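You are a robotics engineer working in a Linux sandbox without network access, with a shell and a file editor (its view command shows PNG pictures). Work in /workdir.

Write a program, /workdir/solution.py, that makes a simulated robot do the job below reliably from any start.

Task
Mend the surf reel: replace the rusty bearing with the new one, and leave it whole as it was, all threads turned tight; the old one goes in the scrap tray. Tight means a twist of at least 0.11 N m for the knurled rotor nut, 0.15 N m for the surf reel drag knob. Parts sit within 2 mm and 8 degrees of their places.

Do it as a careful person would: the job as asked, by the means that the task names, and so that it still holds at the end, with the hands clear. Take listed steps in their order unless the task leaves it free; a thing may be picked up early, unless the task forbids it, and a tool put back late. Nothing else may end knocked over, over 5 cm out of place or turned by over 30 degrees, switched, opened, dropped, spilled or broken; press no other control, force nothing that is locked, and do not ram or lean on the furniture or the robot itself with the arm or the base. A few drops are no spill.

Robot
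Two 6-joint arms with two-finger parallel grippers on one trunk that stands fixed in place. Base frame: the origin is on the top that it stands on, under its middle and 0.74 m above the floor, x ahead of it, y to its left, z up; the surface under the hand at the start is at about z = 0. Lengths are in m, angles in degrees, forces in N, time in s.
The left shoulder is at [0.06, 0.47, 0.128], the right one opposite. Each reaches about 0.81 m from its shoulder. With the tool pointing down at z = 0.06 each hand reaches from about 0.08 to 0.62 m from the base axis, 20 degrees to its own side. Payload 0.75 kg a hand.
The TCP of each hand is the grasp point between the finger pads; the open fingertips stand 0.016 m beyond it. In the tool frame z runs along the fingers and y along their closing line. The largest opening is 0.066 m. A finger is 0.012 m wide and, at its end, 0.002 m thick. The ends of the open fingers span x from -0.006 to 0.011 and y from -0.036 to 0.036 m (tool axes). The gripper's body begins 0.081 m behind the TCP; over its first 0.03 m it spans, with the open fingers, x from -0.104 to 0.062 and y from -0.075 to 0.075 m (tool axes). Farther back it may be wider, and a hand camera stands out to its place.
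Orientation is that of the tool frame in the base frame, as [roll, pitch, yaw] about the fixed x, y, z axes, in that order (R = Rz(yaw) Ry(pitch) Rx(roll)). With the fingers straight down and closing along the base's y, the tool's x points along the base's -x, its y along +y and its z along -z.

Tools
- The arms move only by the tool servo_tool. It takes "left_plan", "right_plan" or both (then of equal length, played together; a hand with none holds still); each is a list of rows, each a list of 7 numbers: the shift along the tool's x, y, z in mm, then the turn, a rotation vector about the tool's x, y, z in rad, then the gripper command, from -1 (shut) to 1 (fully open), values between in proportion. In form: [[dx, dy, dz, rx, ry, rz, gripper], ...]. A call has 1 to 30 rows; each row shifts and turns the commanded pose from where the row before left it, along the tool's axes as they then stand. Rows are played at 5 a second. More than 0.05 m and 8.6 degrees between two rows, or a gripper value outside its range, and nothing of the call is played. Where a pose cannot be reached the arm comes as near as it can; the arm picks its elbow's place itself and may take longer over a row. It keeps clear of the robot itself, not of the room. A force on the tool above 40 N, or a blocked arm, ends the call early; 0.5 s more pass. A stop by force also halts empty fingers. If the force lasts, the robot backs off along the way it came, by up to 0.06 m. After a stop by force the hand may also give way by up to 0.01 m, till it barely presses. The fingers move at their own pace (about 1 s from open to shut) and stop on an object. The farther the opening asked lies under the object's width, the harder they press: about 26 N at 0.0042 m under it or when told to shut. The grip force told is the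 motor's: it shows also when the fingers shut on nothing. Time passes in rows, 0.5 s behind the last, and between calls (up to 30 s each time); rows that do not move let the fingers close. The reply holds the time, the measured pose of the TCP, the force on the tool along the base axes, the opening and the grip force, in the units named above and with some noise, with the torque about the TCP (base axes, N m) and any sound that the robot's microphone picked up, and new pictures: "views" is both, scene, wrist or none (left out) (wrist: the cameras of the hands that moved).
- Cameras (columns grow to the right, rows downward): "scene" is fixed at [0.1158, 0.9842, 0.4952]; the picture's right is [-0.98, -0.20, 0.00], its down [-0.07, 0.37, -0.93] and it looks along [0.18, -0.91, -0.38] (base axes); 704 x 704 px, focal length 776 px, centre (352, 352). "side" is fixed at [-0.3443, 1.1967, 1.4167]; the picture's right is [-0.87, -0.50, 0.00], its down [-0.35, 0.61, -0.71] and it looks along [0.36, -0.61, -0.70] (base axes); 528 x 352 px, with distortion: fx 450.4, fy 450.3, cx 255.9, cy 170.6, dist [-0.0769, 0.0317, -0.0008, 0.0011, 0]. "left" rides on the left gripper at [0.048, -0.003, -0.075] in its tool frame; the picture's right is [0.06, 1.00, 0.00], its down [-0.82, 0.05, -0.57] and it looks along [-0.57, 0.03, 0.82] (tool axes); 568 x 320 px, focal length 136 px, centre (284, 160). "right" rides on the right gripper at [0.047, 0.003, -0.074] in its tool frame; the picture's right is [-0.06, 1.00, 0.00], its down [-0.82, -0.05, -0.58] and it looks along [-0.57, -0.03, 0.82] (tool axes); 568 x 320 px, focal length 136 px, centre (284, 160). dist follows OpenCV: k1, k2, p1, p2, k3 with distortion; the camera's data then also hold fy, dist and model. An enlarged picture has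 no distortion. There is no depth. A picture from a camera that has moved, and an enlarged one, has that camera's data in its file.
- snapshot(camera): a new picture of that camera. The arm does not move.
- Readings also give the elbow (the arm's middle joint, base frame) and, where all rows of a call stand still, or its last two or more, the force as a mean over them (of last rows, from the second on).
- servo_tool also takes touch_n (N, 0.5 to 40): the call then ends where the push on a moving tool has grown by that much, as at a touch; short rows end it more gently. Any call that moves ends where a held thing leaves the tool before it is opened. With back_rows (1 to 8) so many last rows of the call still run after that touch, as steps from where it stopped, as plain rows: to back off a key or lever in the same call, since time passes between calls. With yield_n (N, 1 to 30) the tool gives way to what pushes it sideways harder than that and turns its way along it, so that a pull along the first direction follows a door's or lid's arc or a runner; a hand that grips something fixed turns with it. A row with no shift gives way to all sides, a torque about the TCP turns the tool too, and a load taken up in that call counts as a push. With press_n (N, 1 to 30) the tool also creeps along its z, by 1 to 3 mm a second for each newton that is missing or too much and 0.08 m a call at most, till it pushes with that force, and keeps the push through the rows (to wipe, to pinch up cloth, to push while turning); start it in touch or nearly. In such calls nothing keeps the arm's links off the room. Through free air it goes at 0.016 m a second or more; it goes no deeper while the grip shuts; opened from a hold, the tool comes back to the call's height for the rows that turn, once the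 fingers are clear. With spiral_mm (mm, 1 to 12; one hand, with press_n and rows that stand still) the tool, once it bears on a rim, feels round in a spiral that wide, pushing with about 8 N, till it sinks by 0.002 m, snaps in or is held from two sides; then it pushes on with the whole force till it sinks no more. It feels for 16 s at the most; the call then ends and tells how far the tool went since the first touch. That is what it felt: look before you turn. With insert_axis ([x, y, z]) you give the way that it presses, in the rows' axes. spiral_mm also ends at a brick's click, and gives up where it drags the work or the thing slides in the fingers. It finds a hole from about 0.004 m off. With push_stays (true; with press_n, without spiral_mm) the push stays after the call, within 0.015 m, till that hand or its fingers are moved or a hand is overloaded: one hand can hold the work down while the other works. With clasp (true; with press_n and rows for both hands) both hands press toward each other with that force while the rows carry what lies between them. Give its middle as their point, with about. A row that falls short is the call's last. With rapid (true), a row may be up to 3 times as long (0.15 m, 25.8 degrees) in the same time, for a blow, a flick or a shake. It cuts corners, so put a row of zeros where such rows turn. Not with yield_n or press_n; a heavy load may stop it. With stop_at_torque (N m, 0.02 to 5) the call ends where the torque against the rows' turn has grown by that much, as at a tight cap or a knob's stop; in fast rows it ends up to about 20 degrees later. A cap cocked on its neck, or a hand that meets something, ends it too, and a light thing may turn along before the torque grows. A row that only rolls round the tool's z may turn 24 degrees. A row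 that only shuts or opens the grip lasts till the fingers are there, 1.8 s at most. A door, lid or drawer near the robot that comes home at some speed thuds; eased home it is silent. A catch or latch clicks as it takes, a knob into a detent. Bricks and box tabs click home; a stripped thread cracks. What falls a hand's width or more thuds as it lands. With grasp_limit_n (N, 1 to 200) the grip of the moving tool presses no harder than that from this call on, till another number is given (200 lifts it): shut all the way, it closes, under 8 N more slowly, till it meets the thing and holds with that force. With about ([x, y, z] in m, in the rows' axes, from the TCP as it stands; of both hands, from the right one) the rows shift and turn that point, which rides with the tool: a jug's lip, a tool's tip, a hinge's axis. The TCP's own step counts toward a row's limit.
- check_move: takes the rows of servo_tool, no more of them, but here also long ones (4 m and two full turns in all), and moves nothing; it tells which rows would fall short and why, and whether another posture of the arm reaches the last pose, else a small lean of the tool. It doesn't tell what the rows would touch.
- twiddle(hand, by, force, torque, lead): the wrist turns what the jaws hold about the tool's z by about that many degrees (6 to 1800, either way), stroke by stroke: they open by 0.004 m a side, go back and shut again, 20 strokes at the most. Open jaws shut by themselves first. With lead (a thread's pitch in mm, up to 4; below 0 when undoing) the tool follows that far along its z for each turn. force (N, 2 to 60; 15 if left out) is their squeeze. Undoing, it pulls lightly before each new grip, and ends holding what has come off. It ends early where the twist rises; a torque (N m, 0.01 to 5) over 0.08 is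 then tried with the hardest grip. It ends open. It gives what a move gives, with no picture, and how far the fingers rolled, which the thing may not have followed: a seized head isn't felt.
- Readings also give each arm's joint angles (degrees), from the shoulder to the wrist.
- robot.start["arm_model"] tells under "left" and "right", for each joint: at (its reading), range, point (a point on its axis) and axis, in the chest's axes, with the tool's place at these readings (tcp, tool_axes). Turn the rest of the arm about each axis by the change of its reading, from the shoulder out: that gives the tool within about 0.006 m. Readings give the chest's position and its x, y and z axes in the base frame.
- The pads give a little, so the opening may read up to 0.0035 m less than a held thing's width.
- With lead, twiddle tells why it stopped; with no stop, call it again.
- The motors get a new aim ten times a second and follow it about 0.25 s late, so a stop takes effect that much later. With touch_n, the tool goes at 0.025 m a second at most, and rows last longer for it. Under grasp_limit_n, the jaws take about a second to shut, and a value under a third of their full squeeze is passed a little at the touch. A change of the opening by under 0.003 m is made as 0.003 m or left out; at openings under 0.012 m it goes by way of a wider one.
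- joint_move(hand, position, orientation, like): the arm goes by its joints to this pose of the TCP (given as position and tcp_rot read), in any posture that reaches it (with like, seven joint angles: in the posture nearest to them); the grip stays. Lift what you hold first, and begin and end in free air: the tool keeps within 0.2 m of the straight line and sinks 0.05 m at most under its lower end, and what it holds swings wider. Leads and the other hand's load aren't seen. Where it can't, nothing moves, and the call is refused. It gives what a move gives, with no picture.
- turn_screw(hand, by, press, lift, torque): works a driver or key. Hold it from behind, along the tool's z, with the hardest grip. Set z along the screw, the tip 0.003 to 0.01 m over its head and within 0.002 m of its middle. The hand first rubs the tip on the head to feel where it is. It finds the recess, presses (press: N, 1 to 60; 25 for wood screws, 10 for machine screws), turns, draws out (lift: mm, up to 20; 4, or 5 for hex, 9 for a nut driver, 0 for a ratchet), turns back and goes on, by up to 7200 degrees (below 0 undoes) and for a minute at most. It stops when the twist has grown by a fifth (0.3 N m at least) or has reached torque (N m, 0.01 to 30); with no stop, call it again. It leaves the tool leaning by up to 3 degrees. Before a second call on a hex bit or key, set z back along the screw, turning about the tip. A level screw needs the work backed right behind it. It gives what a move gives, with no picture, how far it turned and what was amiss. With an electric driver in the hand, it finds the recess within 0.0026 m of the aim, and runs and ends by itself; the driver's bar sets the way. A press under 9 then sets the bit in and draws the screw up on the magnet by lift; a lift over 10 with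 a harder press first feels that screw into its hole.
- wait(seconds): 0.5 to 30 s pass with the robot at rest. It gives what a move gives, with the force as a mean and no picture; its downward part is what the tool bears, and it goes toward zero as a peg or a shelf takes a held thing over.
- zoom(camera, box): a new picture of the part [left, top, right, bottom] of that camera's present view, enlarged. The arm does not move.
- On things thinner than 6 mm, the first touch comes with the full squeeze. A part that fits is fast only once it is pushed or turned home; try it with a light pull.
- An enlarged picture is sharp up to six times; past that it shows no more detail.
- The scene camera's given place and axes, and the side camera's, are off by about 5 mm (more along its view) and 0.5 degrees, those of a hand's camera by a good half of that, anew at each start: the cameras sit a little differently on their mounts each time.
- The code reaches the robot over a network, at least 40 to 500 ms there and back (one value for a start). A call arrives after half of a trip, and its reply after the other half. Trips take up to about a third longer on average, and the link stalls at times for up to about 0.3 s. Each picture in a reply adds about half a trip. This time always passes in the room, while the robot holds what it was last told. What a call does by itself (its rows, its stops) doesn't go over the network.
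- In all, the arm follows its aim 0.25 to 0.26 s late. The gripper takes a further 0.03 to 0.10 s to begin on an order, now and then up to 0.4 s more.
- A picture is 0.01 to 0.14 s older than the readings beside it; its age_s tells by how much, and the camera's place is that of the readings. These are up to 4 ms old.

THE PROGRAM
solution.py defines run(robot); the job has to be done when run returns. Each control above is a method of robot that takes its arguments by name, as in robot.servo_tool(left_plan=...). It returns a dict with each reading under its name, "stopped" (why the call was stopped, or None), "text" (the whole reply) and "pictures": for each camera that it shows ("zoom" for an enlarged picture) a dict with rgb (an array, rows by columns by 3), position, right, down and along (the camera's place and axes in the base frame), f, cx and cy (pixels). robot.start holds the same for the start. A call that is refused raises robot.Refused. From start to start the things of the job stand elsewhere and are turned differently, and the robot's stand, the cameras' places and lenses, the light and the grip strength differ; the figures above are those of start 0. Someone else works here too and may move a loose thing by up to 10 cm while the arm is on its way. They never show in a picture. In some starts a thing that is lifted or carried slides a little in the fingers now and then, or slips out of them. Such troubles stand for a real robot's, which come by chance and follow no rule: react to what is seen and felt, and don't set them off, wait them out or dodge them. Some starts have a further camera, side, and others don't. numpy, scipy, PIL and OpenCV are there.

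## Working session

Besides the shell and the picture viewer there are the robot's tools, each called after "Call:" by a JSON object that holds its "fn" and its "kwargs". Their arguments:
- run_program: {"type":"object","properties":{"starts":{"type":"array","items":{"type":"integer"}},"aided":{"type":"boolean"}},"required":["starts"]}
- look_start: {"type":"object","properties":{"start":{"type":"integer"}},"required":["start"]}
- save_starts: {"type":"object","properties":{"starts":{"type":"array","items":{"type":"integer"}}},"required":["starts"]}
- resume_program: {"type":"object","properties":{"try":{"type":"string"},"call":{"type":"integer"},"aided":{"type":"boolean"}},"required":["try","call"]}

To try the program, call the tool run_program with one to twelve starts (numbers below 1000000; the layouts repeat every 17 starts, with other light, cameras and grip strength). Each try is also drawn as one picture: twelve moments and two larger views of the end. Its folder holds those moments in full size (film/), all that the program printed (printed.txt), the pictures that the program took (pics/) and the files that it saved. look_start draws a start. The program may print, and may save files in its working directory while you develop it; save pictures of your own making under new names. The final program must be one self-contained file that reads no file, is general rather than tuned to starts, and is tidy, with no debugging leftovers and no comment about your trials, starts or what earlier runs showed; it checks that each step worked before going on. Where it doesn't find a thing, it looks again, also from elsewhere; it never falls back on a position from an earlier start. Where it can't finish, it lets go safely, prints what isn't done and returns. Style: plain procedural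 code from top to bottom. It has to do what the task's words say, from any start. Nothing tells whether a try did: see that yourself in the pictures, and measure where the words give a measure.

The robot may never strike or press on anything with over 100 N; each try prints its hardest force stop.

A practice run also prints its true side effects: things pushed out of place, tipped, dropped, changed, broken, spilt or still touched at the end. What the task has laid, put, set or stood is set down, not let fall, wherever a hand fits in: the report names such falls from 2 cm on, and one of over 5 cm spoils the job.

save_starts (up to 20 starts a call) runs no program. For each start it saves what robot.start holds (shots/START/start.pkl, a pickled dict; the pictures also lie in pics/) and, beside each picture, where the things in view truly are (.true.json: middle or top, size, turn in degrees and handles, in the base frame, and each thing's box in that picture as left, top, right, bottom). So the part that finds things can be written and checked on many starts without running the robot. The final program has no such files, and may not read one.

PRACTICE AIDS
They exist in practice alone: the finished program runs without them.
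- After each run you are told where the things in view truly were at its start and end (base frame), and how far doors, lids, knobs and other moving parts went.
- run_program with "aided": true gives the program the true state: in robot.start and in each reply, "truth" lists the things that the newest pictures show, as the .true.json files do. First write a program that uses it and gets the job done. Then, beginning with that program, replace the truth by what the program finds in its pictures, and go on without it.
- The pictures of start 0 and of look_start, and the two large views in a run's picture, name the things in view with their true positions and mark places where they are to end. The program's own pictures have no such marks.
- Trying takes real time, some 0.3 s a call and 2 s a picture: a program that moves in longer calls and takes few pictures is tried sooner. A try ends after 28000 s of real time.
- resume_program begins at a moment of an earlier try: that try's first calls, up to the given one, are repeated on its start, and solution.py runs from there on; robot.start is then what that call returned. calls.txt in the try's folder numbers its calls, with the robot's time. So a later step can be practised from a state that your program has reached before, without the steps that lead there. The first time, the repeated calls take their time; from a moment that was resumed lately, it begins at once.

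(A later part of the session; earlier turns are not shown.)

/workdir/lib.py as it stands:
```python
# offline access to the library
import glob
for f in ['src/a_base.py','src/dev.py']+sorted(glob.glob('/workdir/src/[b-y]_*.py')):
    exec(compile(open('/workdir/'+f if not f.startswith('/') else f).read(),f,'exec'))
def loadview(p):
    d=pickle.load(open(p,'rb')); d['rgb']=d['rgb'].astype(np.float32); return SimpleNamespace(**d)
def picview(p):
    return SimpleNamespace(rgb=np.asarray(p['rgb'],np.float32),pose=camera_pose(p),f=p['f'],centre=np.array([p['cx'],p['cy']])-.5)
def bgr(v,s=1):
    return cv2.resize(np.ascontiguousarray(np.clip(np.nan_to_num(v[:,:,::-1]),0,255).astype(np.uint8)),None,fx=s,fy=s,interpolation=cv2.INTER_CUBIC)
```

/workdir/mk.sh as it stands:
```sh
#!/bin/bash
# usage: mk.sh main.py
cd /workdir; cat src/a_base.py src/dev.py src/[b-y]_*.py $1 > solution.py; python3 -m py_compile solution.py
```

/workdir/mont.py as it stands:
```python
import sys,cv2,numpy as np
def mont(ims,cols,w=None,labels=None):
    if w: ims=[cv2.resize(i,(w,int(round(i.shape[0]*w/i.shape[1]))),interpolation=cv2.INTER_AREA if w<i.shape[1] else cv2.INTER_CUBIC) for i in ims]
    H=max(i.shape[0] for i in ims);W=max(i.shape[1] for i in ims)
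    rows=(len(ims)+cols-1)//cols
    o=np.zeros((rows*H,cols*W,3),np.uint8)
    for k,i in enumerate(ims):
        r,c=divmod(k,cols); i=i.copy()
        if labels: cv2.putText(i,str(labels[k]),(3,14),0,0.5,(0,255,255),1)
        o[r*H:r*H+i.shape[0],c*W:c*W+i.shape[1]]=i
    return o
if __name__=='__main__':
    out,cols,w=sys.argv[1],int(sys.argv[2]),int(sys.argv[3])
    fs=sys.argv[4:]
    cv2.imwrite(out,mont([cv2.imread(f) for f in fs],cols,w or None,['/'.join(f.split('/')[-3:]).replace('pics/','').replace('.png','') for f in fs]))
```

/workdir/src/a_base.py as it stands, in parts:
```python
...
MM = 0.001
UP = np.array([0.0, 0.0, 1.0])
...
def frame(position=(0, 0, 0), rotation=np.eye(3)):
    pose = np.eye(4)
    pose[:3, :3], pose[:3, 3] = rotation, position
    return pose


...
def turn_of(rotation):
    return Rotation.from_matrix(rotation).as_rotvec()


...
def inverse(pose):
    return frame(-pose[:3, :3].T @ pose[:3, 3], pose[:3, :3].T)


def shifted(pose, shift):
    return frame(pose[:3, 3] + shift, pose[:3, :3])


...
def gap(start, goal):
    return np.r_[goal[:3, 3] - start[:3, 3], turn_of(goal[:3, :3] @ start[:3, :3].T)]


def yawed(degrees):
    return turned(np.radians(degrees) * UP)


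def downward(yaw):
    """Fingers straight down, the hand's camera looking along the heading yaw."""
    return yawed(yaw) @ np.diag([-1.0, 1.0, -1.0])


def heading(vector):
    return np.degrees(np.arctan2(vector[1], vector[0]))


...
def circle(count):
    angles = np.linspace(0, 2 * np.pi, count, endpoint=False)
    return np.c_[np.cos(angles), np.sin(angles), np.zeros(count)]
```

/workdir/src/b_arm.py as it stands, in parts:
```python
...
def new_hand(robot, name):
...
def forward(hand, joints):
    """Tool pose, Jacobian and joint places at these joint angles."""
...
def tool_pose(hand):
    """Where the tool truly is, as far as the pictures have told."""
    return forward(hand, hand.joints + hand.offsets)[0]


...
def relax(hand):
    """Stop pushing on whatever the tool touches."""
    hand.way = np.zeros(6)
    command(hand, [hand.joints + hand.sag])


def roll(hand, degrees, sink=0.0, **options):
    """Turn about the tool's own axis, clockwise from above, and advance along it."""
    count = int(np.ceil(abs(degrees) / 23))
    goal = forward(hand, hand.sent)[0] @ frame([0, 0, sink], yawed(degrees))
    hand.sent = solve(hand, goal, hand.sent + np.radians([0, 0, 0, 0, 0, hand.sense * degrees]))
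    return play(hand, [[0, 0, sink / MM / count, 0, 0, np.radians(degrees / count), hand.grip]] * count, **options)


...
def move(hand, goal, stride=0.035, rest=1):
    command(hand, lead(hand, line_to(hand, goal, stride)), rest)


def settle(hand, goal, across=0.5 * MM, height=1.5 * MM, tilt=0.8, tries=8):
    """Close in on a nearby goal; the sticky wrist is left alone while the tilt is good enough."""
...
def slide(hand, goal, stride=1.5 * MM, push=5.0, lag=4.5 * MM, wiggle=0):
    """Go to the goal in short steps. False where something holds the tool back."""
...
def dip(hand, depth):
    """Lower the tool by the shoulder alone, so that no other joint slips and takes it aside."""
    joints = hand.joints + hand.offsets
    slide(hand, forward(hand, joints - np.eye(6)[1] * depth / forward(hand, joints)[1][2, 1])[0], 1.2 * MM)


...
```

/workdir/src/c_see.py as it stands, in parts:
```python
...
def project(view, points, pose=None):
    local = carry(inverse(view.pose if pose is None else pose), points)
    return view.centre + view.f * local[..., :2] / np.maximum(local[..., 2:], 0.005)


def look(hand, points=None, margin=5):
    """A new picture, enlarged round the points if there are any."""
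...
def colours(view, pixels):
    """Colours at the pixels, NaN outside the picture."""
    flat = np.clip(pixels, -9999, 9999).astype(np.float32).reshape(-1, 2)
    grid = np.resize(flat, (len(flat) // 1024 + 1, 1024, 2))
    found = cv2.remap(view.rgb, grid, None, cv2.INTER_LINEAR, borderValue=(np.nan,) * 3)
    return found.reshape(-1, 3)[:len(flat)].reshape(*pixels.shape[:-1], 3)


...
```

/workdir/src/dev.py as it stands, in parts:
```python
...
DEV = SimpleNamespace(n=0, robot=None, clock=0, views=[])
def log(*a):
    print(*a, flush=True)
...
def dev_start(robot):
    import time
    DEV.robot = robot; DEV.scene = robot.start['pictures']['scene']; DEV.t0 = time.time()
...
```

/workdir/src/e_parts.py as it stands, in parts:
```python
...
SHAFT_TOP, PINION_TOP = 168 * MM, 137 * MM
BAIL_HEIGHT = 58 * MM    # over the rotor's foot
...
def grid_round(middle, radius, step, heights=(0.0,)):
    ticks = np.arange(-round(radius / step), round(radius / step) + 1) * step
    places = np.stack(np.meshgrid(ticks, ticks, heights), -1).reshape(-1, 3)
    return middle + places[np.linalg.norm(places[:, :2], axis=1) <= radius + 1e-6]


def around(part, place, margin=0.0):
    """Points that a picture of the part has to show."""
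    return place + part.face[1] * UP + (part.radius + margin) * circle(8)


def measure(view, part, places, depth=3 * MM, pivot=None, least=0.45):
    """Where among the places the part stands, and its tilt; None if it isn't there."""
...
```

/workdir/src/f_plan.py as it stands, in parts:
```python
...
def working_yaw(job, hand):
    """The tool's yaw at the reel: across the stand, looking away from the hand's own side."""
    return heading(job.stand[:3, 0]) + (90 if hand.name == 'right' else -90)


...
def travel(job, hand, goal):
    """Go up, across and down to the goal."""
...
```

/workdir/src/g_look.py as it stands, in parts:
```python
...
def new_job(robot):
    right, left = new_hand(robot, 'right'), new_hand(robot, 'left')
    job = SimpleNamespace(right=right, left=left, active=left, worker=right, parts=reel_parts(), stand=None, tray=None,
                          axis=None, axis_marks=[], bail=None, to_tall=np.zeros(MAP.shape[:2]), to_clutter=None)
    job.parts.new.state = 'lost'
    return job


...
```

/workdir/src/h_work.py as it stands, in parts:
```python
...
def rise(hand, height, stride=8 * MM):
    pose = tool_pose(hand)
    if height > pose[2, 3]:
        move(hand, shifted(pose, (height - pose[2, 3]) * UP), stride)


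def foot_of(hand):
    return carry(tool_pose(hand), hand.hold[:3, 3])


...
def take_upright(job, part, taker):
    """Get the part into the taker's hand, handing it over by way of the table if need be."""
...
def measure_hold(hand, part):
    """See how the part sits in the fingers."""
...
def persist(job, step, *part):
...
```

View /workdir/v/o.png

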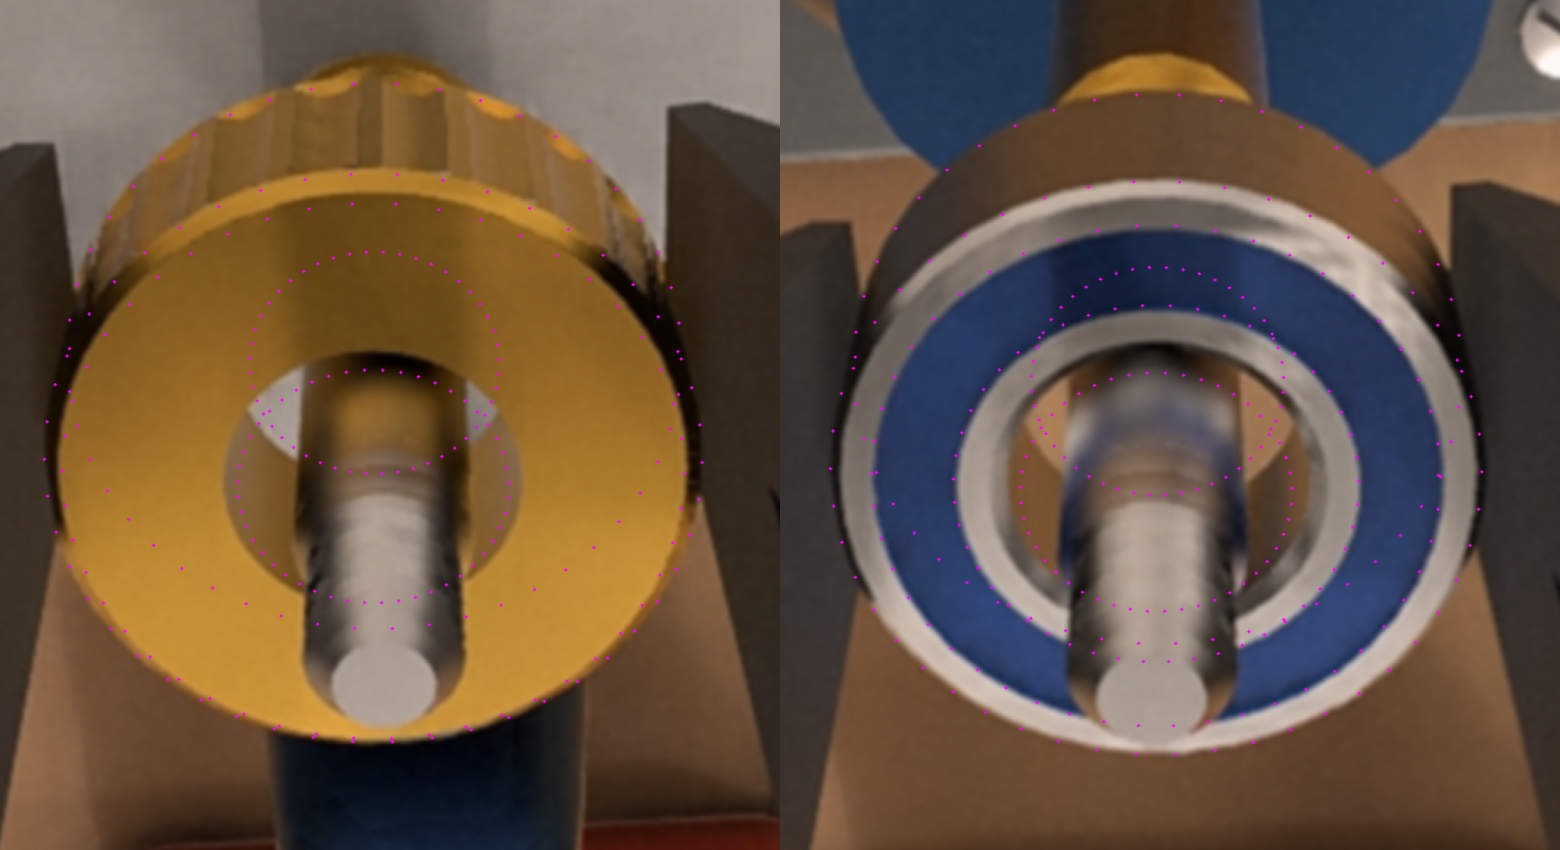

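```bash
cd /workdir
cat > x.py <<'E'


def trials(job, part, offs):
    hand = job.worker
    yaw = working_yaw(job, hand)
    fwd = yawed(yaw)[:, 0]
    def over_axis(height, offset=0.0):
        return frame(job.axis + offset + height * UP, downward(yaw)) @ frame(-hand.hold[:3, 3])
    def mh():
        try: measure_hold(hand, part)
        except Setback as s: log('X hold fail', s)
    def pic(tag):
        v = look(hand, np.r_[around(part, foot_of(hand), 10 * MM), [job.axis + SHAFT_TOP * UP]])
        seen = measure(v, part, grid_round(foot_of(hand), 4 * MM, 1 * MM, np.arange(-4, 5, 2) * MM), 2 * MM, v.tool[:3, 1], 0.3)
        loc = lambda p: ((p - job.axis) @ yawed(yaw) / MM).round(1)
        log('X', tag, 'view', DEV.n, loc(foot_of(hand)), 'seen', seen and (loc(seen.place), round(seen.tilt, 1)), 'F', hand.reply[hand.name + '_wrist_force'], 'q', np.degrees(hand.joints).round(2), 'lag', np.degrees(hand.sent - hand.joints).round(2))
    log('X axis', job.axis / MM, yaw)
    travel(job, hand, over_axis(SHAFT_TOP + 14 * MM))
    mh()
    settle(hand, over_axis(SHAFT_TOP + 6 * MM), 0.8 * MM)
    slide(hand, over_axis(part.gate + 5 * MM), 4 * MM, 7, 6 * MM)
    for off in offs:
        offset = fwd * off * MM
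        settle(hand, over_axis(part.gate + 3.5 * MM, offset), 0.35 * MM, 2 * MM)
        pic('above %.1f' % off)
        dip(hand, foot_of(hand)[2] - part.gate + 6 * MM)
        pic('  contact')
        relax(hand)
        pic('  relaxed')
        move(hand, shifted(tool_pose(hand), (part.gate + 6 * MM - foot_of(hand)[2]) * UP), 3 * MM)
        settle(hand, over_axis(part.gate + 5 * MM), 1 * MM, 2 * MM)
        mh()
    rise(hand, tool_pose(hand)[2, 3] + SHAFT_TOP + 10 * MM - foot_of(hand)[2], 5 * MM)


def upright(job, part):
    take_upright(job, part, job.worker)


def run(robot):
    dev_start(robot)
    job = new_job(robot); P = job.parts
    persist(job, find_reel); persist(job, survey)
    for part in (P.knob, P.spool, P.washer, P.nut):
        persist(job, take_off, part)
    persist(job, upright, P.nut)
    trials(job, P.nut, [0, 0, -1, -1, -1.8, -1.8, 1, 0, -0.5, -1.3])
E
./mk.sh x.py
```

```text
(no output)
```

Call:
{"fn": "run_program", "kwargs": {"starts": [0,8], "aided": true}}

```text
start 0: the program ran to its end; ended at 771 s after 459 calls; force stops 0; side effects: sr nut is still touched; picture: runs/036_start0/film.png
truly, at the start (base frame, m): new bearing middle [0.229, -0.115, 0.005], turned 141.0 degrees; reel rotor middle [0.225, 0.02, 0.114], turned -90.0 degrees; surf reel spool middle [0.24, 0.02, 0.141], turned -90.0 degrees; surf reel drag knob middle [0.24, 0.02, 0.169], turned -90.0 degrees; scrap top [0.24, 0.21, 0.004], turned -90.0 degrees; scrap tray middle [0.24, 0.21, 0.012], turned -90.0 degrees; leaflet middle [0.529, 0.33, 0.133], turned -96.0 degrees
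truly, at the end (base frame, m): new bearing middle [0.229, -0.115, 0.005], turned 141.0 degrees; reel rotor middle [0.226, 0.02, 0.114], turned -92.0 degrees; red shim washer middle [0.17, 0.167, 0.002], turned -158.0 degrees; surf reel spool middle [0.327, 0.117, 0.024], turned 76.0 degrees; knurled rotor nut middle [0.243, 0.015, 0.183], turned -18.0 degrees; surf reel drag knob middle [0.16, 0.104, 0.009], turned 167.0 degrees; scrap top [0.24, 0.21, 0.004], turned -90.0 degrees; scrap tray middle [0.24, 0.21, 0.012], turned -90.0 degrees; leaflet middle [0.529, 0.33, 0.133], turned -96.0 degrees
 0.3 -0.2 -0.1]
measure rotor nut 64 like 0.90 share 0.81 [245.5  17.  142.1] -0.6
X above -0.5 view 64 [ -0.1  -0.2 142. ] seen (array([  2.1,   1.3, 142.1]), np.float64(-0.6)) F [-0.9, 3.7, -0.8] q [ 67.6   28.    63.19   0.14  91.13 -24.72] lag [-0.02  1.45 -0.86  0.34 -0.18 -0.02]
   slide z 160.4 behind 1.9 force 1.4 [-0.2  0.5] [-0.2 -0.2]
   slide z 159.6 behind 3.3 force 2.1 [-0.   0.7] [-0.3 -0.1]
   slide z 156.0 behind 1.8 force 1.0 [0.1 0.4] [-0.6  0.7]
   slide z 156.0 behind 4.0 force 4.8 [0.1 0.4] [-0.6  0.7]
   slide z 155.9 behind 6.1 force 9.4 [0.1 0.4] [-0.6  0.7]
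measure rotor nut 65 like 0.76 share 0.79 [245.6  17.3 137.1] 0.0
X   contact view 65 [ -0.3  -0.  137.2] seen (array([  1.8,   1.4, 137.1]), np.float64(0.0)) F [-2.1, 4.9, 9.1] q [ 67.57  28.9   62.66   0.13  91.75 -24.72] lag [ 0.01  1.84 -0.33  0.36 -0.8  -0.02]
measure rotor nut 66 like 0.81 share 0.75 [245.9  17.5 138.8] 0.3
X   relaxed view 66 [ -0.5   0.2 138.5] seen (array([  1.6,   1.7, 138.8]), np.float64(0.3)) F [-2.2, 4.8, -2.1] q [ 67.56  28.94  62.34   0.09  92.11 -24.74] lag [-0.1   0.71 -0.23  0.23 -0.77  0.11]
settled 1 [-0.2 -0.4  1.6] [-0.2  0.2  0. ]
measure rotor nut 67 like 0.86 share 0.79 [245.9  17.5 140.5] 0.7
hold rotor nut [ 3.2  0.  18.8] expected [ 3.1  0.1 18.7] tilt 0.7
settled 5 [0.  0.3 0.9] [-0.   0.3  0. ]
measure rotor nut 68 like 0.80 share 0.77 [245.7  17.9 139.7] 0.0
X above -1.3 view 68 [ -1.    0.1 139.6] seen (array([  1.2,   1.5, 139.7]), np.float64(0.0)) F [1.6, -4.3, 0.3] q [ 67.77  27.91  63.78  -0.43  90.69 -24.64] lag [-0.2  -0.39  0.18  0.37 -0.35  0.19]
   slide z 157.7 behind 1.5 force 0.8 [-0.2  0.9] [0.3 0.2]
   slide z 156.0 behind 1.9 force 4.7 [-0.2  0.8] [0.2 0.3]
   slide z 156.0 behind 4.0 force 6.9 [-0.1  0.7] [0.2 0.4]
measure rotor nut 69 like 0.80 share 0.83 [245.6  18.4 137.4] -0.0
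X   contact view 69 [ -1.5   0.1 137.2] seen (array([  0.7,   1.4, 137.4]), np.float64(-0.0)) F [-2.5, 3.4, 6.7] q [ 67.78  28.21  63.77  -0.51  90.82 -24.63] lag [-0.2   1.47  0.2   0.44 -0.48  0.17]
measure rotor nut 70 like 0.69 share 0.75 [246.4  18.8 137.5] -1.1
X   relaxed view 70 [ -1.8   0.7 137. ] seen (array([  0.2,   2.2, 137.5]), np.float64(-1.1)) F [-0.1, -1.3, -1.6] q [ 67.61  28.19  63.83  -0.29  90.76 -24.8 ] lag [-0.13  0.33 -0.2   0.3  -0.08  0.23]
settled 3 [0.7 0.  0. ] [-0.6 -0.1  0.1]
measure rotor nut 71 like 0.92 share 0.79 [245.   17.1 142.1] 0.8
hold rotor nut [ 3.1  0.  18.8] expected [ 3.2  0.  18.8] tilt 0.8

start 8: the program ran to its end; ended at 674 s after 438 calls; force stops 0; side effects: sr nut is still touched; picture: runs/036_start8/film.png
truly, at the start (base frame, m): new bearing middle [0.172, -0.167, 0.005], turned 144.0 degrees; reel rotor middle [0.175, -0.08, 0.114], turned -90.0 degrees; surf reel spool middle [0.19, -0.08, 0.141], turned -90.0 degrees; surf reel drag knob middle [0.19, -0.08, 0.169], turned -90.0 degrees; scrap top [0.19, 0.11, 0.004], turned -90.0 degrees; yellow ferrule cap middle [0.245, 0.66, 0.009], turned 90.0 degrees; winding check middle [0.145, 0.66, 0.005], turned -90.0 degrees; tapered fore grip middle [0.275, 0.73, 0.017], turned -90.0 degrees; leaflet middle [0.505, 0.203, 0.133], turned -88.0 degrees; red lock nut middle [0.145, 0.73, 0.007], turned 90.0 degrees; reel seat middle [0.275, 0.8, 0.037], turned -90.0 degrees
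truly, at the end (base frame, m): new bearing middle [0.172, -0.167, 0.005], turned 144.0 degrees; reel rotor middle [0.175, -0.08, 0.114], turned -90.0 degrees; red shim washer middle [0.389, -0.172, 0.002], turned -148.0 degrees; surf reel spool middle [0.301, -0.26, 0.024], turned -89.0 degrees; knurled rotor nut middle [0.19, -0.078, 0.181], turned 44.0 degrees; surf reel drag knob middle [0.322, -0.166, 0.009], turned 135.0 degrees; scrap top [0.19, 0.11, 0.004], turned -90.0 degrees; scrap tray middle [0.19, 0.11, 0.012], turned -90.0 degrees; yellow ferrule cap middle [0.245, 0.66, 0.009], turned 90.0 degrees; tapered fore grip middle [0.275, 0.73, 0.017], turned -90.0 degrees; winding check middle [0.145, 0.66, 0.005], turned -90.0 degrees; leaflet middle [0.505, 0.203, 0.133], turned -88.0 degrees; red lock nut middle [0.145, 0.73, 0.007], turned 90.0 degrees
ettled 8 [ 0.   0.1 -1.8] [ 0.1 -0.3  0. ]
measure rotor nut 57 like 0.89 share 0.79 [189.5 -80.9 142.2] -1.1
X above -0.5 view 57 [ -0.6   0.1 142.3] seen (array([  0.5,  -0.6, 142.2]), np.float64(-1.1)) F [1.0, 2.8, -0.7] q [ 70.55  11.83  88.4    1.87  81.49 -18.58] lag [ 0.2  -1.31  1.21  0.57 -1.11 -0.69]
   slide z 158.4 behind 1.2 force 0.4 [-0.7 -0.3] [-0.2 -0.2]
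   slide z 154.9 behind -0.0 force 3.5 [-0.5 -0.1] [-0.3 -0.6]
   slide z 154.9 behind 2.2 force 6.6 [-0.5 -0. ] [-0.3 -0.6]
measure rotor nut 58 like 0.73 share 0.88 [189.  -80.6 137.7] -1.6
X   contact view 58 [ -0.1   0.4 137.8] seen (array([  0.8,  -0. , 137.7]), np.float64(-1.6)) F [0.4, -2.3, 6.5] q [ 70.7   12.39  88.49   1.72  81.31 -18.42] lag [ 0.06  0.46  1.13  0.72 -0.93 -0.85]
measure rotor nut 59 like 0.77 share 0.75 [189.4 -80.9 137.6] -0.7
X   relaxed view 59 [ -0.7  -0.  137.9] seen (array([  0.5,  -0.4, 137.6]), np.float64(-0.7)) F [-0.8, 0.1, -0.8] q [ 70.7   12.43  88.41   1.56  81.51 -18.48] lag [ 0.09 -0.65  0.96  0.58 -1.09 -0.5 ]
settled 1 [-0.1  0.3 -1. ] [ 0.   0.  -0.1]
measure rotor nut 60 like 0.90 share 0.83 [189.6 -80.9 143. ] -0.7
hold rotor nut [ 1.5 -0.  17.1] expected [ 1.6 -0.  17.1] tilt -0.7
NOT settled [ 0.4 -0.1  0.6] [ 0.1 -0.2  0. ]
measure rotor nut 61 like 0.73 share 0.79 [189.  -81.5 139.7] -1.3
X above -1.3 view 61 [ -1.3   0.5 139.9] seen (array([ -0.1,  -0. , 139.7]), np.float64(-1.3)) F [0.5, -0.6, -0.5] q [ 70.62  11.74  88.98   1.78  80.96 -18.52] lag [ 0.01  0.06  1.33  0.65 -1.15 -0.48]
   slide z 155.2 behind 0.5 force 1.1 [-0.3 -1. ] [-0.3 -0.3]
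   slide z 150.6 behind -1.8 force -1.3 [ 0.1 -1. ] [-0.4 -0.9]
   slide z 149.5 behind -0.8 force 3.3 [ 0.3 -0.6] [-0.5 -1. ]
   slide z 149.5 behind 1.4 force 3.2 [ 0.3 -0.5] [-0.5 -1.2]
measure rotor nut 62 like 0.76 share 0.79 [189.6 -82.  132.2] -0.8
X   contact view 62 [ -1.5   0.1 132.5] seen (array([ -0.5,  -0.6, 132.2]), np.float64(-0.8)) F [-1.2, -1.4, 3.1] q [ 70.58  12.8   88.95   1.72  81.07 -18.53] lag [ 0.05  0.24  1.36  0.71 -1.26 -0.47]
measure rotor nut 63 like 0.72 share 0.81 [189.5 -82.  132.3] -0.6
X   relaxed view 63 [ -1.5   0.1 132.6] seen (array([ -0.6,  -0.5, 132.3]), np.float64(-0.6)) F [-0.8, -0.6, -0.4] q [ 70.58  12.79  88.94   1.73  81.08 -18.44] lag [ 0.08 -0.65  1.15  0.66 -1.39 -0.57]
settled 1 [-0.2  0.5 -0.9] [-0.1 -0.1  0.1]
measure rotor nut 64 like 0.87 share 0.81 [189.6 -80.7 142.4] -1.0
hold rotor nut [ 1.4 -0.  17.4] expected [ 1.5 -0.  17.1] tilt -1.0
```

```bash
cd /workdir && cat > v/g3.py <<'E'
exec(open('lib.py').read())
import re,json
for run,k,name in (('036_start0',0,'left'),('036_start8',8,'right')):
    st=pickle.load(open('shots/%d/start.pkl'%k,'rb'))
    h=new_hand(SimpleNamespace(start=st),name)
    print(run,'told',(h.told_mount[:3,3]/MM).round(2), st[name+'_position'], st[name+'_tcp_rot'], st[name+'_joint angles'], np.degrees(h.joints).round(2))
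    read=frame(st[name+'_position'],Rotation.from_euler('xyz',st[name+'_tcp_rot'],degrees=True).as_matrix())
    print('  fk-read',gap(forward(h,h.joints)[0],read)/MM)
    for l in open('runs/%s/printed.txt'%run):
        m=re.match(r'X (above.*?|  contact) view (\d+).* q \[(.*?)\]',l)
        if m and int(m[2])%3==0:
            v=loadview('runs/%s/views/%03d.pkl'%(run,int(m[2])))
            q=np.radians([float(x) for x in m[3].split()])
            d=inverse(forward(h,q)[0])@forward(h,v.joints)[0]
            print(m[1],np.degrees(v.joints-q).round(2),(d[:3,3]/MM).round(1),np.degrees(turn_of(d[:3,:3])).round(2))
E
python3 v/g3.py; grep -h "^X" runs/036_start0/printed.txt | grep -v relaxed | sed 's/ F .*//; s/array//; s/np.float64//' | tr -s ' ' | paste - - | cut -c1-200
```

```text
036_start0 told [ 48.    -4.46 -74.53] [0.2641, 0.118, 0.3274] [179.3, -0.4, 179.8] [59.9, 15.5, 0.0, 49.7, 0.0, 115.7, 59.6] [ 59.87  15.49  49.67   0.04 115.67  59.65]
  fk-read [ 0.     -0.0001 -0.0001  0.     -0.0002  0.    ]
  contact [-0.    0.74 -1.22 -0.01  0.58 -0.02] [-2.5  1.2 -0.1] [0.04 0.1  0.02]
above 0.0 [-0.02  0.68 -1.14 -0.07  0.57 -0.01] [-2.   1.3 -0.2] [-0.01  0.13 -0.01]
  contact [-0.03  0.64 -1.05 -0.    0.51 -0.02] [-2.   1.2 -0.1] [ 0.04  0.09 -0.01]
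above -1.8 [-0.01  0.6  -1.   -0.04  0.45  0.03] [-2.   1.2 -0.2] [-0.02  0.06 -0.04]
  contact [-0.04  0.69 -1.12 -0.02  0.5  -0.05] [-2.2  1.5  0. ] [0.02 0.07 0.  ]
above 0.0 [-0.03  0.66 -1.12 -0.01  0.59 -0.04] [-2.   1.3 -0.3] [0.05 0.12 0.  ]
  contact [-0.04  0.65 -1.08  0.03  0.52 -0.01] [-2.1  1.2 -0.1] [ 0.07  0.07 -0.04]
036_start8 told [ 47.74   3.54 -74.81] [0.2995, -0.292, 0.3288] [-179.6, -0.5, -179.8] [36.6, -8.2, 0.0, 79.7, 0.0, 109.2, 36.4] [ 36.62  -8.17  79.68  -0.   109.17  36.37]
  fk-read [ 0.0001 -0.0001  0.      0.      0.     -0.    ]
  contact [ 0.    0.16 -0.24  0.03  0.   -0.02] [-1.1 -0.2 -0.1] [-0.   -0.08 -0.02]
above -1.0 [-0.02  0.15 -0.15 -0.02 -0.12 -0.07] [-1.  -0.6  0.3] [ 0.06 -0.1  -0.06]
  contact [-0.03  0.13 -0.17  0.06 -0.07 -0.08] [-1.  -0.4  0.1] [-0.02 -0.11 -0.03]
above -1.8 [ 0.    0.07 -0.12  0.   -0.09 -0.05] [-0.8 -0.2 -0.2] [ 0.04 -0.14 -0.05]
  contact [-0.03  0.09 -0.12  0.02 -0.1  -0.04] [-0.8 -0.4  0. ] [ 0.02 -0.13 -0.01]
above -0.5 [-0.04  0.12 -0.16  0.02 -0.11 -0.06] [-1.  -0.6  0. ] [ 0.03 -0.15 -0.02]
X axis [244.2481 19.1294 0. ] -92.30181556246599	X above 0.0 view 32 [ 0. 0.4 139.7] seen (([ 1.9, 1.4, 139.7]), (0.8))
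X contact view 33 [ -0.4 0.4 137.2] seen (([ 2. , 1.4, 137.5]), (-0.6))	X above 0.0 view 36 [ -0.3 0.1 142.3] seen (([ 1.7, 1.5, 142.7]), (0.3))
X contact view 37 [ -0.2 -0.2 137.1] seen (([ 1.7, 1.4, 137.3]), (-0.5))	X above -1.0 view 40 [ -1.2 0. 140.1] seen (([ 1.1, 1.7, 140.1]), (-0.4))
X contact view 41 [ -1.7 1.2 137.1] seen (([ 0.3, 2.6, 137.5]), (-1.1))	X above -1.0 view 44 [ -1. -0.1 138.8] seen (([ 1.1, 1.1, 139.1]), (-0.7))
X contact view 45 [ -1.4 0.2 137.1] seen (([ 0.6, 1.5, 137.4]), (-0.6))	X above -1.8 view 48 [ -1.6 -0.2 140.4] seen (([ 0.5, 1.1, 140.5]), (-0.2))
X contact view 49 [ -3.1 0.4 137.3] seen (([ -1. , 2. , 137.2]), (-0.5))	X above -1.8 view 52 [ -1.8 -0.3 138.7] seen (([ 0.2, 1. , 139. ]), (-0.4))
X contact view 53 [ -0.9 -0. 137.3] seen (([ 1.3, 1.3, 137.2]), (-0.9))	X above 1.0 view 56 [ 0.1 -0.1 142.1] seen (([ 2. , 1.5, 141.9]), (0.0))
X contact view 57 [ 0.1 0. 141.7] seen (([ 2. , 1.5, 141.6]), (0.3))	X above 0.0 view 60 [ -0.2 0.2 140.8] seen (([ 1.7, 1.5, 140.9]), (0.4))
X contact view 61 [ -0.3 0.1 137.5] seen (([ 1.6, 1.6, 137.5]), (-0.8))	X above -0.5 view 64 [ -0.1 -0.2 142. ] seen (([ 2.1, 1.3, 142.1]), (-0.6))
X contact view 65 [ -0.3 -0. 137.2] seen (([ 1.8, 1.4, 137.1]), (0.0))	X above -1.3 view 68 [ -1. 0.1 139.6] seen (([ 1.2, 1.5, 139.7]), (0.0))
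X contact view 69 [ -1.5 0.1 137.2] seen (([ 0.7, 1.4, 137.4]), (-0.0))	
```

```bash
cd /workdir && sed -n '1,12p' runs/036_start0/calls.txt | cut -c1-260; ls runs/036_start0 runs/036_start0/pics | head -30; cat runs/036_start0/pics/$(ls runs/036_start0/pics | grep json | sed -n 12p); python3 - <<'E'
exec(open('/workdir/lib.py').read())
for k in range(17):
    st=pickle.load(open('shots/%d/start.pkl'%k,'rb'))
    o=[]
    for name in ('left','right'):
        h=new_hand(SimpleNamespace(start=st),name)
        m=st['arm_model'][name]
        # tool origin relative to the j6 axis
        d=h.tool[:3,3]-h.pivots[5]; off=h.tool[:3,:3].T@d
        o+=[(h.told_mount[:3,3]/MM).round(1),(off/MM).round(1)]
    print(k,*o)
E
```

```text
1 1.0 s servo_tool
2 5.7 s servo_tool
3 6.7 s servo_tool
4 7.7 s servo_tool
5 8.9 s servo_tool
6 11.2 s servo_tool
7 11.5 s zoom
8 16.0 s servo_tool
9 16.6 s snapshot
10 21.7 s servo_tool
11 23.6 s servo_tool
12 24.0 s zoom
runs/036_start0:
calls.txt
film
film.png
fits
map.png
pics
printed.txt
solution.py
views

runs/036_start0/pics:
000_left.json
000_left.png
000_right.json
000_right.png
000_scene.json
000_scene.png
000_side.json
000_side.png
009_zoom.json
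009_zoom.png
011_right.json
011_right.png
016_zoom.json
016_zoom.png
021_zoom.json
021_zoom.png
028_zoom.json
028_zoom.png
{"position": [0.2411, 0.0684, 0.2784], "right": [0.9995, 0.0313, -0.0107], "down": [0.0321, -0.8381, 0.5446], "along": [0.008, -0.5445, -0.8387], "f": 411.8, "cx": 208.5, "cy": 301.9, "age_s": 0.048}0 [ 48.   -4.5 -74.5] [ 0. -0. 95.] [ 46.8   3.6 -73.6] [ 0.  0. 95.]
1 [ 49.6  -3.9 -74.6] [-0. -0. 95.] [ 47.1   3.5 -74.5] [ 0.  -0.1 95. ]
2 [ 49.8  -2.7 -74.9] [ 0.   0.  94.9] [ 46.4   3.  -73.8] [-0. -0. 95.]
3 [ 48.5  -2.  -74.6] [ 0. -0. 95.] [ 47.    2.5 -74.8] [-0.  -0.  94.9]
4 [ 48.1  -1.2 -74.7] [-0.1  0.  95. ] [ 47.2   2.5 -74.8] [ 0. -0. 95.]
5 [ 49.5  -1.6 -74.3] [-0.   0.1 95. ] [ 46.3   2.8 -74.8] [-0.  0. 95.]
6 [ 46.1  -1.7 -75. ] [-0.  0. 95.] [ 47.9   2.4 -74.8] [-0. -0. 95.]
7 [ 45.   -3.2 -74.7] [ 0.  0. 95.] [ 48.2   2.6 -74.9] [ 0.1 -0.1 95. ]
8 [ 47.9  -4.9 -74.8] [ 0. -0. 95.] [ 47.7   3.5 -74.8] [ 0. -0. 95.]
9 [ 47.   -4.4 -74.6] [ 0. -0. 95.] [ 48.    3.2 -74.8] [ 0.  0. 95.]
10 [ 49.1  -3.7 -74.9] [ 0. -0. 95.] [ 47.5   3.4 -75.2] [-0.  0. 95.]
11 [ 49.6  -2.8 -74.4] [-0.  -0.1 95. ] [ 46.8   3.4 -74.6] [-0.  0. 95.]
12 [ 48.8  -3.1 -74.9] [ 0.  0. 95.] [ 47.4   3.4 -75. ] [-0.  0. 95.]
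13 [ 48.5  -4.3 -74.7] [-0. -0. 95.] [ 47.6   3.6 -74.4] [-0.  0. 95.]
14 [ 47.6  -5.1 -74.5] [ 0. -0. 95.] [ 47.7   3.7 -74.6] [ 0.   0.  94.9]
15 [ 49.6  -2.1 -74.6] [-0.   0.  94.9] [ 46.6   2.9 -74.5] [-0.  -0.1 95. ]
16 [ 47.   -4.  -74.9] [-0.   0.1 95. ] [ 47.9   3.2 -74.7] [ 0.  0. 95.]
```

```bash
cd /workdir && grep -h "^X" runs/036_start8/printed.txt | grep -v "relaxed\|axis" | sed 's/ F .*//; s/array//; s/np.float64//; s/view.*seen//' | tr -s ' ' | paste - - | cut -c1-200
```

```text
X above 0.0 (([ 0.6, -0.5, 141.4]), (-0.5))	X contact (([ 1.5, -1.6, 137.5]), (-0.9))
X above 0.0 (([ 0.6, -0.8, 140.1]), (-1.2))	X contact (([ -0.3, -0.4, 132.2]), (-0.7))
X above -1.0 (([ -1.3, -0.1, 140.3]), (-1.0))	X contact (([ -1.9, -0. , 137.5]), (-1.1))
X above -1.0 (([ 1.7, -0.8, 140.3]), (-1.0))	X contact (([ 2. , -0.6, 137.4]), (-0.2))
X above -1.8 (([ -1.2, -0.3, 139.9]), (-1.3))	X contact (([ -0.7, -0.3, 132.3]), (-1.2))
X above -1.8 (([ 1.1, -0.3, 144.9]), (-0.4))	X contact (([ 2.1, -1. , 137.7]), (-1.7))
X above 1.0 (([ 2.2, -0.7, 142.5]), (-3.0))	X contact (([ 2.5, -0.7, 137.5]), (-1.8))
X above 0.0 (([ 0.8, -0.5, 140.4]), (-0.2))	X contact (([ -0.4, -0.4, 132.1]), (-0.8))
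X above -0.5 (([ 0.5, -0.6, 142.2]), (-1.1))	X contact (([ 0.8, -0. , 137.7]), (-1.6))
X above -1.3 (([ -0.1, -0. , 139.7]), (-1.3))	X contact (([ -0.5, -0.6, 132.2]), (-0.8))
```

```bash
cd /workdir; grep -n "^bail\|=== take off the rotor \|measure rotor [0-9]" runs/034_start11/printed.txt runs/034_start3/printed.txt runs/034_start0/printed.txt | cut -c1-120 | head -24; head -20 runs/034_start14/printed.txt; ls runs/034_start14/fits | head -8
```

```text
runs/034_start11/printed.txt:145:=== take off the rotor nut   t=363 real=248 view=45
runs/034_start11/printed.txt:189:=== take off the rotor   t=495 real=334 view=47
runs/034_start11/printed.txt:197:measure rotor 48 like 0.90 share 0.85 [291.1 -29.6  81.5] 0.0
runs/034_start11/printed.txt:198:bail 40 40 -177.0
runs/034_start11/printed.txt:211:measure rotor 50 like 0.99 share 0.94 [ 438.  -300.9    0.9] 0.0
runs/034_start11/printed.txt:212:bail 51 51 -176.0
runs/034_start11/printed.txt:371:measure rotor 74 like 0.99 share 0.88 [ 437.9 -300.6    1. ] 0.0
runs/034_start11/printed.txt:372:bail 52 52 -176.0
runs/034_start3/printed.txt:112:=== take off the rotor nut   t=237 real=169 view=20
runs/034_start3/printed.txt:157:=== take off the rotor   t=363 real=260 view=22
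runs/034_start3/printed.txt:165:measure rotor 23 like 0.90 share 0.90 [296.3 -87.2  81.9] 0.0
runs/034_start3/printed.txt:166:bail 57 57 -175.0
runs/034_start3/printed.txt:179:measure rotor 25 like 0.97 share 0.92 [ 310.2 -347.7   -3.6] 0.0
runs/034_start3/printed.txt:180:bail 60 60 180.0
runs/034_start3/printed.txt:277:measure rotor 35 like 0.98 share 0.94 [ 310.  -347.7   -3.6] 0.0
runs/034_start3/printed.txt:278:bail 60 60 180.0
runs/034_start3/printed.txt:282:measure rotor 37 like 0.70 share 0.40 [296.7 -85.2 181.4] 0.0
runs/034_start3/printed.txt:309:measure rotor 38 like 0.93 share 0.90 [296.6 -87.9  81.5] 0.0
runs/034_start3/printed.txt:310:bail 59 59 -177.0
runs/034_start3/printed.txt:429:measure rotor 44 like 0.58 share 0.90 [296.5 -87.5  81.5] 0.0
runs/034_start3/printed.txt:430:bail 54 54 -176.0
runs/034_start0/printed.txt:126:=== take off the rotor nut   t=364 real=259 view=25
runs/034_start0/printed.txt:170:=== take off the rotor   t=512 real=358 view=27
runs/034_start0/printed.txt:179:measure rotor 28 like 0.97 share 0.94 [243.9  19.   82.5] 0.0
=== find the reel   t=0 real=0 view=0
mount right [-2.1  2.1  3.1] [-0.13 -0.03  0.3 ] 0.87
mount right [-2.1  2.1  3.1] [-0.14 -0.02  0.3 ] 0.92
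mount right [-2.1  2.1  3.1] [-0.14 -0.03  0.34] 0.92
reel 4 [0.9  0.09] [0.1725 0.02   0.164 ]
settled 0 [0.7 0.7 0.4] [ 0.3 -0.4  0.2]
plate match 0.55 [0.1805 0.03  ] 8.0
stand fit 5 21 64 0 [ 0.2 18.8 -1.6] [-3.26 -0.52  0.89]
stand fit 5 22 69 0 [-0.3  0.1  0. ] [-0.03 -0.04  0.04]
stand fit 5 19 64 0 [-1.   1.7  0.3] [-0.3  -0.15 -0.02]
stand fit 5 25 66 75 [-0.6 -8.2 -0.7] [ 1.41 -0.12  0.01]
offsets right [ 0.61  0.31  0.09 -1.78  1.25 -0.13]
settled 2 [-0.9 -0.2 -0.3] [-0.   0.2 -0.2]
stand fit 6 26 56 13 [ 1.2 -1.5  1.7] [ 0.3   1.31 -0.33]
Trying again: the stand is not where it seemed to be
mount right [-2.1  2.1  3.1] [-0.12 -0.02  0.3 ] 0.93
reel 8 [0.77 0.11] [0.1775 0.0075 0.164 ]
settled 0 [0.7 0.1 1.8] [ 0.4 -0.1  0. ]
plate match 0.57 [0.1835 0.0155] 8.0
stand fit 9 20 65 0 [ 4.4 -1.6 -1.1] [0.14 0.72 0.76]
001_mount.jpg
002_mount.jpg
003_mount.jpg
005_stand.jpg
006_stand.jpg
007_mount.jpg
009_stand.jpg
010_stand.jpg
```

```bash
cd /workdir && python3 - <<'E'
exec(open('lib.py').read())
v=loadview('runs/034_start11/views/049.pkl'); cv2.imwrite('v/a.png',bgr(v.rgb))
v=loadview('runs/034_start14/views/005.pkl'); cv2.imwrite('v/b.png',bgr(v.rgb))
E
python3 mont.py v/o.png 2 780 runs/034_start14/fits/005_stand.jpg runs/034_start14/fits/006_stand.jpg v/b.png v/a.png
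```

```text
(no output)
```

View /workdir/v/o.png

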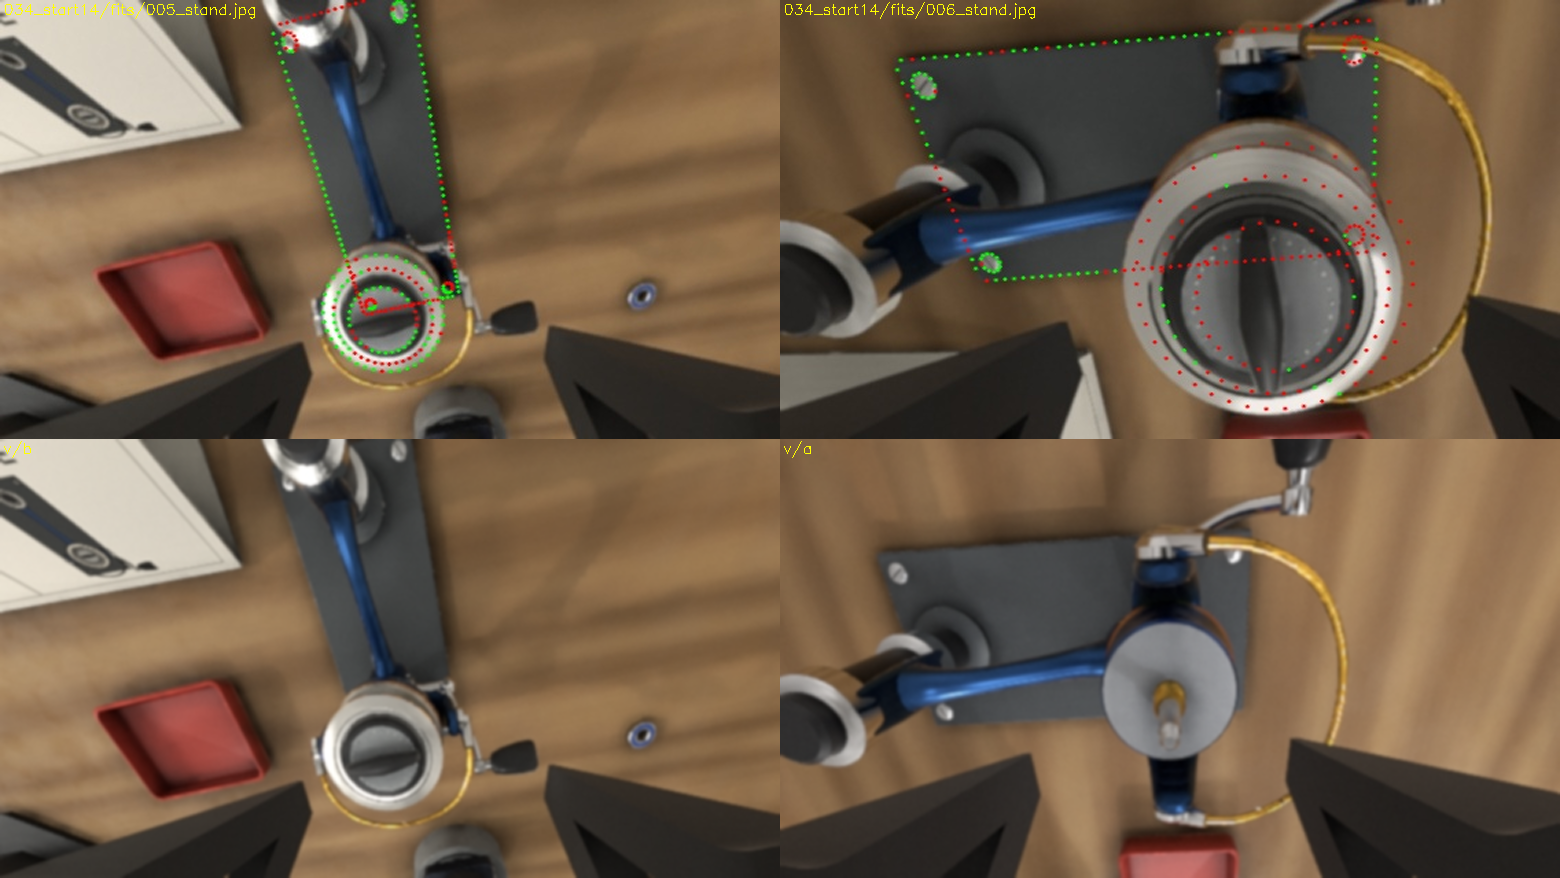

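```bash
cd /workdir && cat > v/g4.py <<'E'
exec(open('lib.py').read())
import re
for p in sorted(glob.glob('runs/03[1-6]_start*/printed.txt')):
    L=open(p).read().split('\n'); c=0
    for i,l in enumerate(L):
        if l.startswith('bail'):
            m=re.match(r'measure rotor (\d+) .*\[(.*?)\]',L[i-1])
            v=loadview(p.replace('printed.txt','views/%03d.pkl'%(int(m[1])+1))); place=np.array(m[2].split(),float)*MM
            outward = circle(180)
            points = place + BAIL_HEIGHT * UP + np.arange(38, 60, 0.5)[None, :, None] * MM * outward[:, None]
            rgb=np.nan_to_num(colours(v, project(v, points)))
            y=np.log(rgb[...,1]+8)-np.log(rgb[...,2]+8)
            out=[]
            for a,b in ((.5,.1),(.52,.15),(.55,.12)):
                gold=(y.max(1)>a)&(y.max(1)-np.median(y,1)>b)
                under = np.array([np.roll(gold, 38 - middle)[:77].sum() for middle in range(180)])
                out+=[(int(under.max()),int(gold.sum()),round(float(heading((under == under.max()) @ outward))))]
            c+=1
            if c<4: print(p[5:17],l,out)
E
python3 v/g4.py
```

```text
031_start3/p bail 56 56 -175.0 [(65, 65, -176), (65, 65, -176), (65, 65, -176)]
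031_start3/p bail 60 60 179.0 [(63, 63, 178), (63, 63, 178), (63, 63, 178)]
031_start3/p bail 60 60 179.0 [(61, 61, 179), (61, 61, 179), (61, 61, 179)]
032_start3/p bail 51 51 -175.0 [(66, 66, -175), (65, 65, -175), (65, 65, -175)]
032_start3/p bail 58 58 179.0 [(63, 63, 180), (63, 63, 180), (63, 63, 180)]
032_start6/p bail 56 56 -179.0 [(65, 65, 179), (64, 64, 180), (64, 64, 180)]
032_start6/p bail 60 60 -167.0 [(62, 62, -167), (62, 62, -167), (62, 62, -167)]
032_start6/p bail 62 62 -167.0 [(63, 63, -167), (63, 63, -167), (63, 63, -167)]
032_start8/p bail 57 57 -179.0 [(66, 66, -179), (66, 66, -179), (65, 65, 180)]
032_start8/p bail 55 55 179.0 [(63, 63, 179), (62, 62, 179), (62, 62, 179)]
034_start0/p bail 58 58 170.0 [(66, 68, 176), (63, 64, 176), (64, 65, 176)]
034_start0/p bail 57 57 177.0 [(67, 68, 178), (65, 66, 178), (65, 65, 178)]
034_start0/p bail 58 58 175.0 [(68, 69, 178), (66, 67, 178), (65, 66, 178)]
034_start11/ bail 40 40 -177.0 [(62, 62, 179), (62, 62, 179), (61, 61, 179)]
034_start11/ bail 51 51 -176.0 [(60, 60, 179), (60, 60, 179), (59, 59, 180)]
034_start11/ bail 52 52 -176.0 [(60, 60, 179), (60, 60, 179), (60, 60, 179)]
034_start16/ bail 56 56 176.0 [(66, 66, 175), (65, 65, 176), (65, 65, 176)]
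034_start16/ bail 60 60 180.0 [(62, 62, -179), (62, 62, -179), (61, 61, -179)]
034_start16/ bail 61 61 -179.0 [(62, 62, -179), (62, 62, -179), (62, 62, -179)]
034_start3/p bail 57 57 -175.0 [(65, 65, -174), (65, 65, -174), (65, 65, -174)]
034_start3/p bail 60 60 180.0 [(63, 63, 180), (63, 63, 180), (63, 63, 180)]
034_start3/p bail 60 60 180.0 [(62, 62, 180), (62, 62, 180), (62, 62, 180)]
034_start8/p bail 59 59 179.0 [(67, 70, 178), (67, 70, 178), (67, 69, 179)]
034_start8/p bail 61 61 -179.0 [(62, 62, 180), (62, 62, 180), (62, 62, 180)]
034_start8/p bail 53 53 -171.0 [(63, 63, 180), (61, 61, -179), (58, 58, -176)]
035_start16/ bail 51 51 178.0 [(64, 64, 178), (64, 64, 178), (64, 64, 178)]
035_start16/ bail 65 65 179.0 [(69, 69, 178), (69, 69, 178), (69, 69, 178)]
035_start8/p bail 62 62 -179.0 [(68, 70, 179), (66, 66, 180), (66, 66, 180)]
035_start8/p bail 61 61 172.0 [(67, 67, 171), (67, 67, 171), (64, 64, 172)]
```

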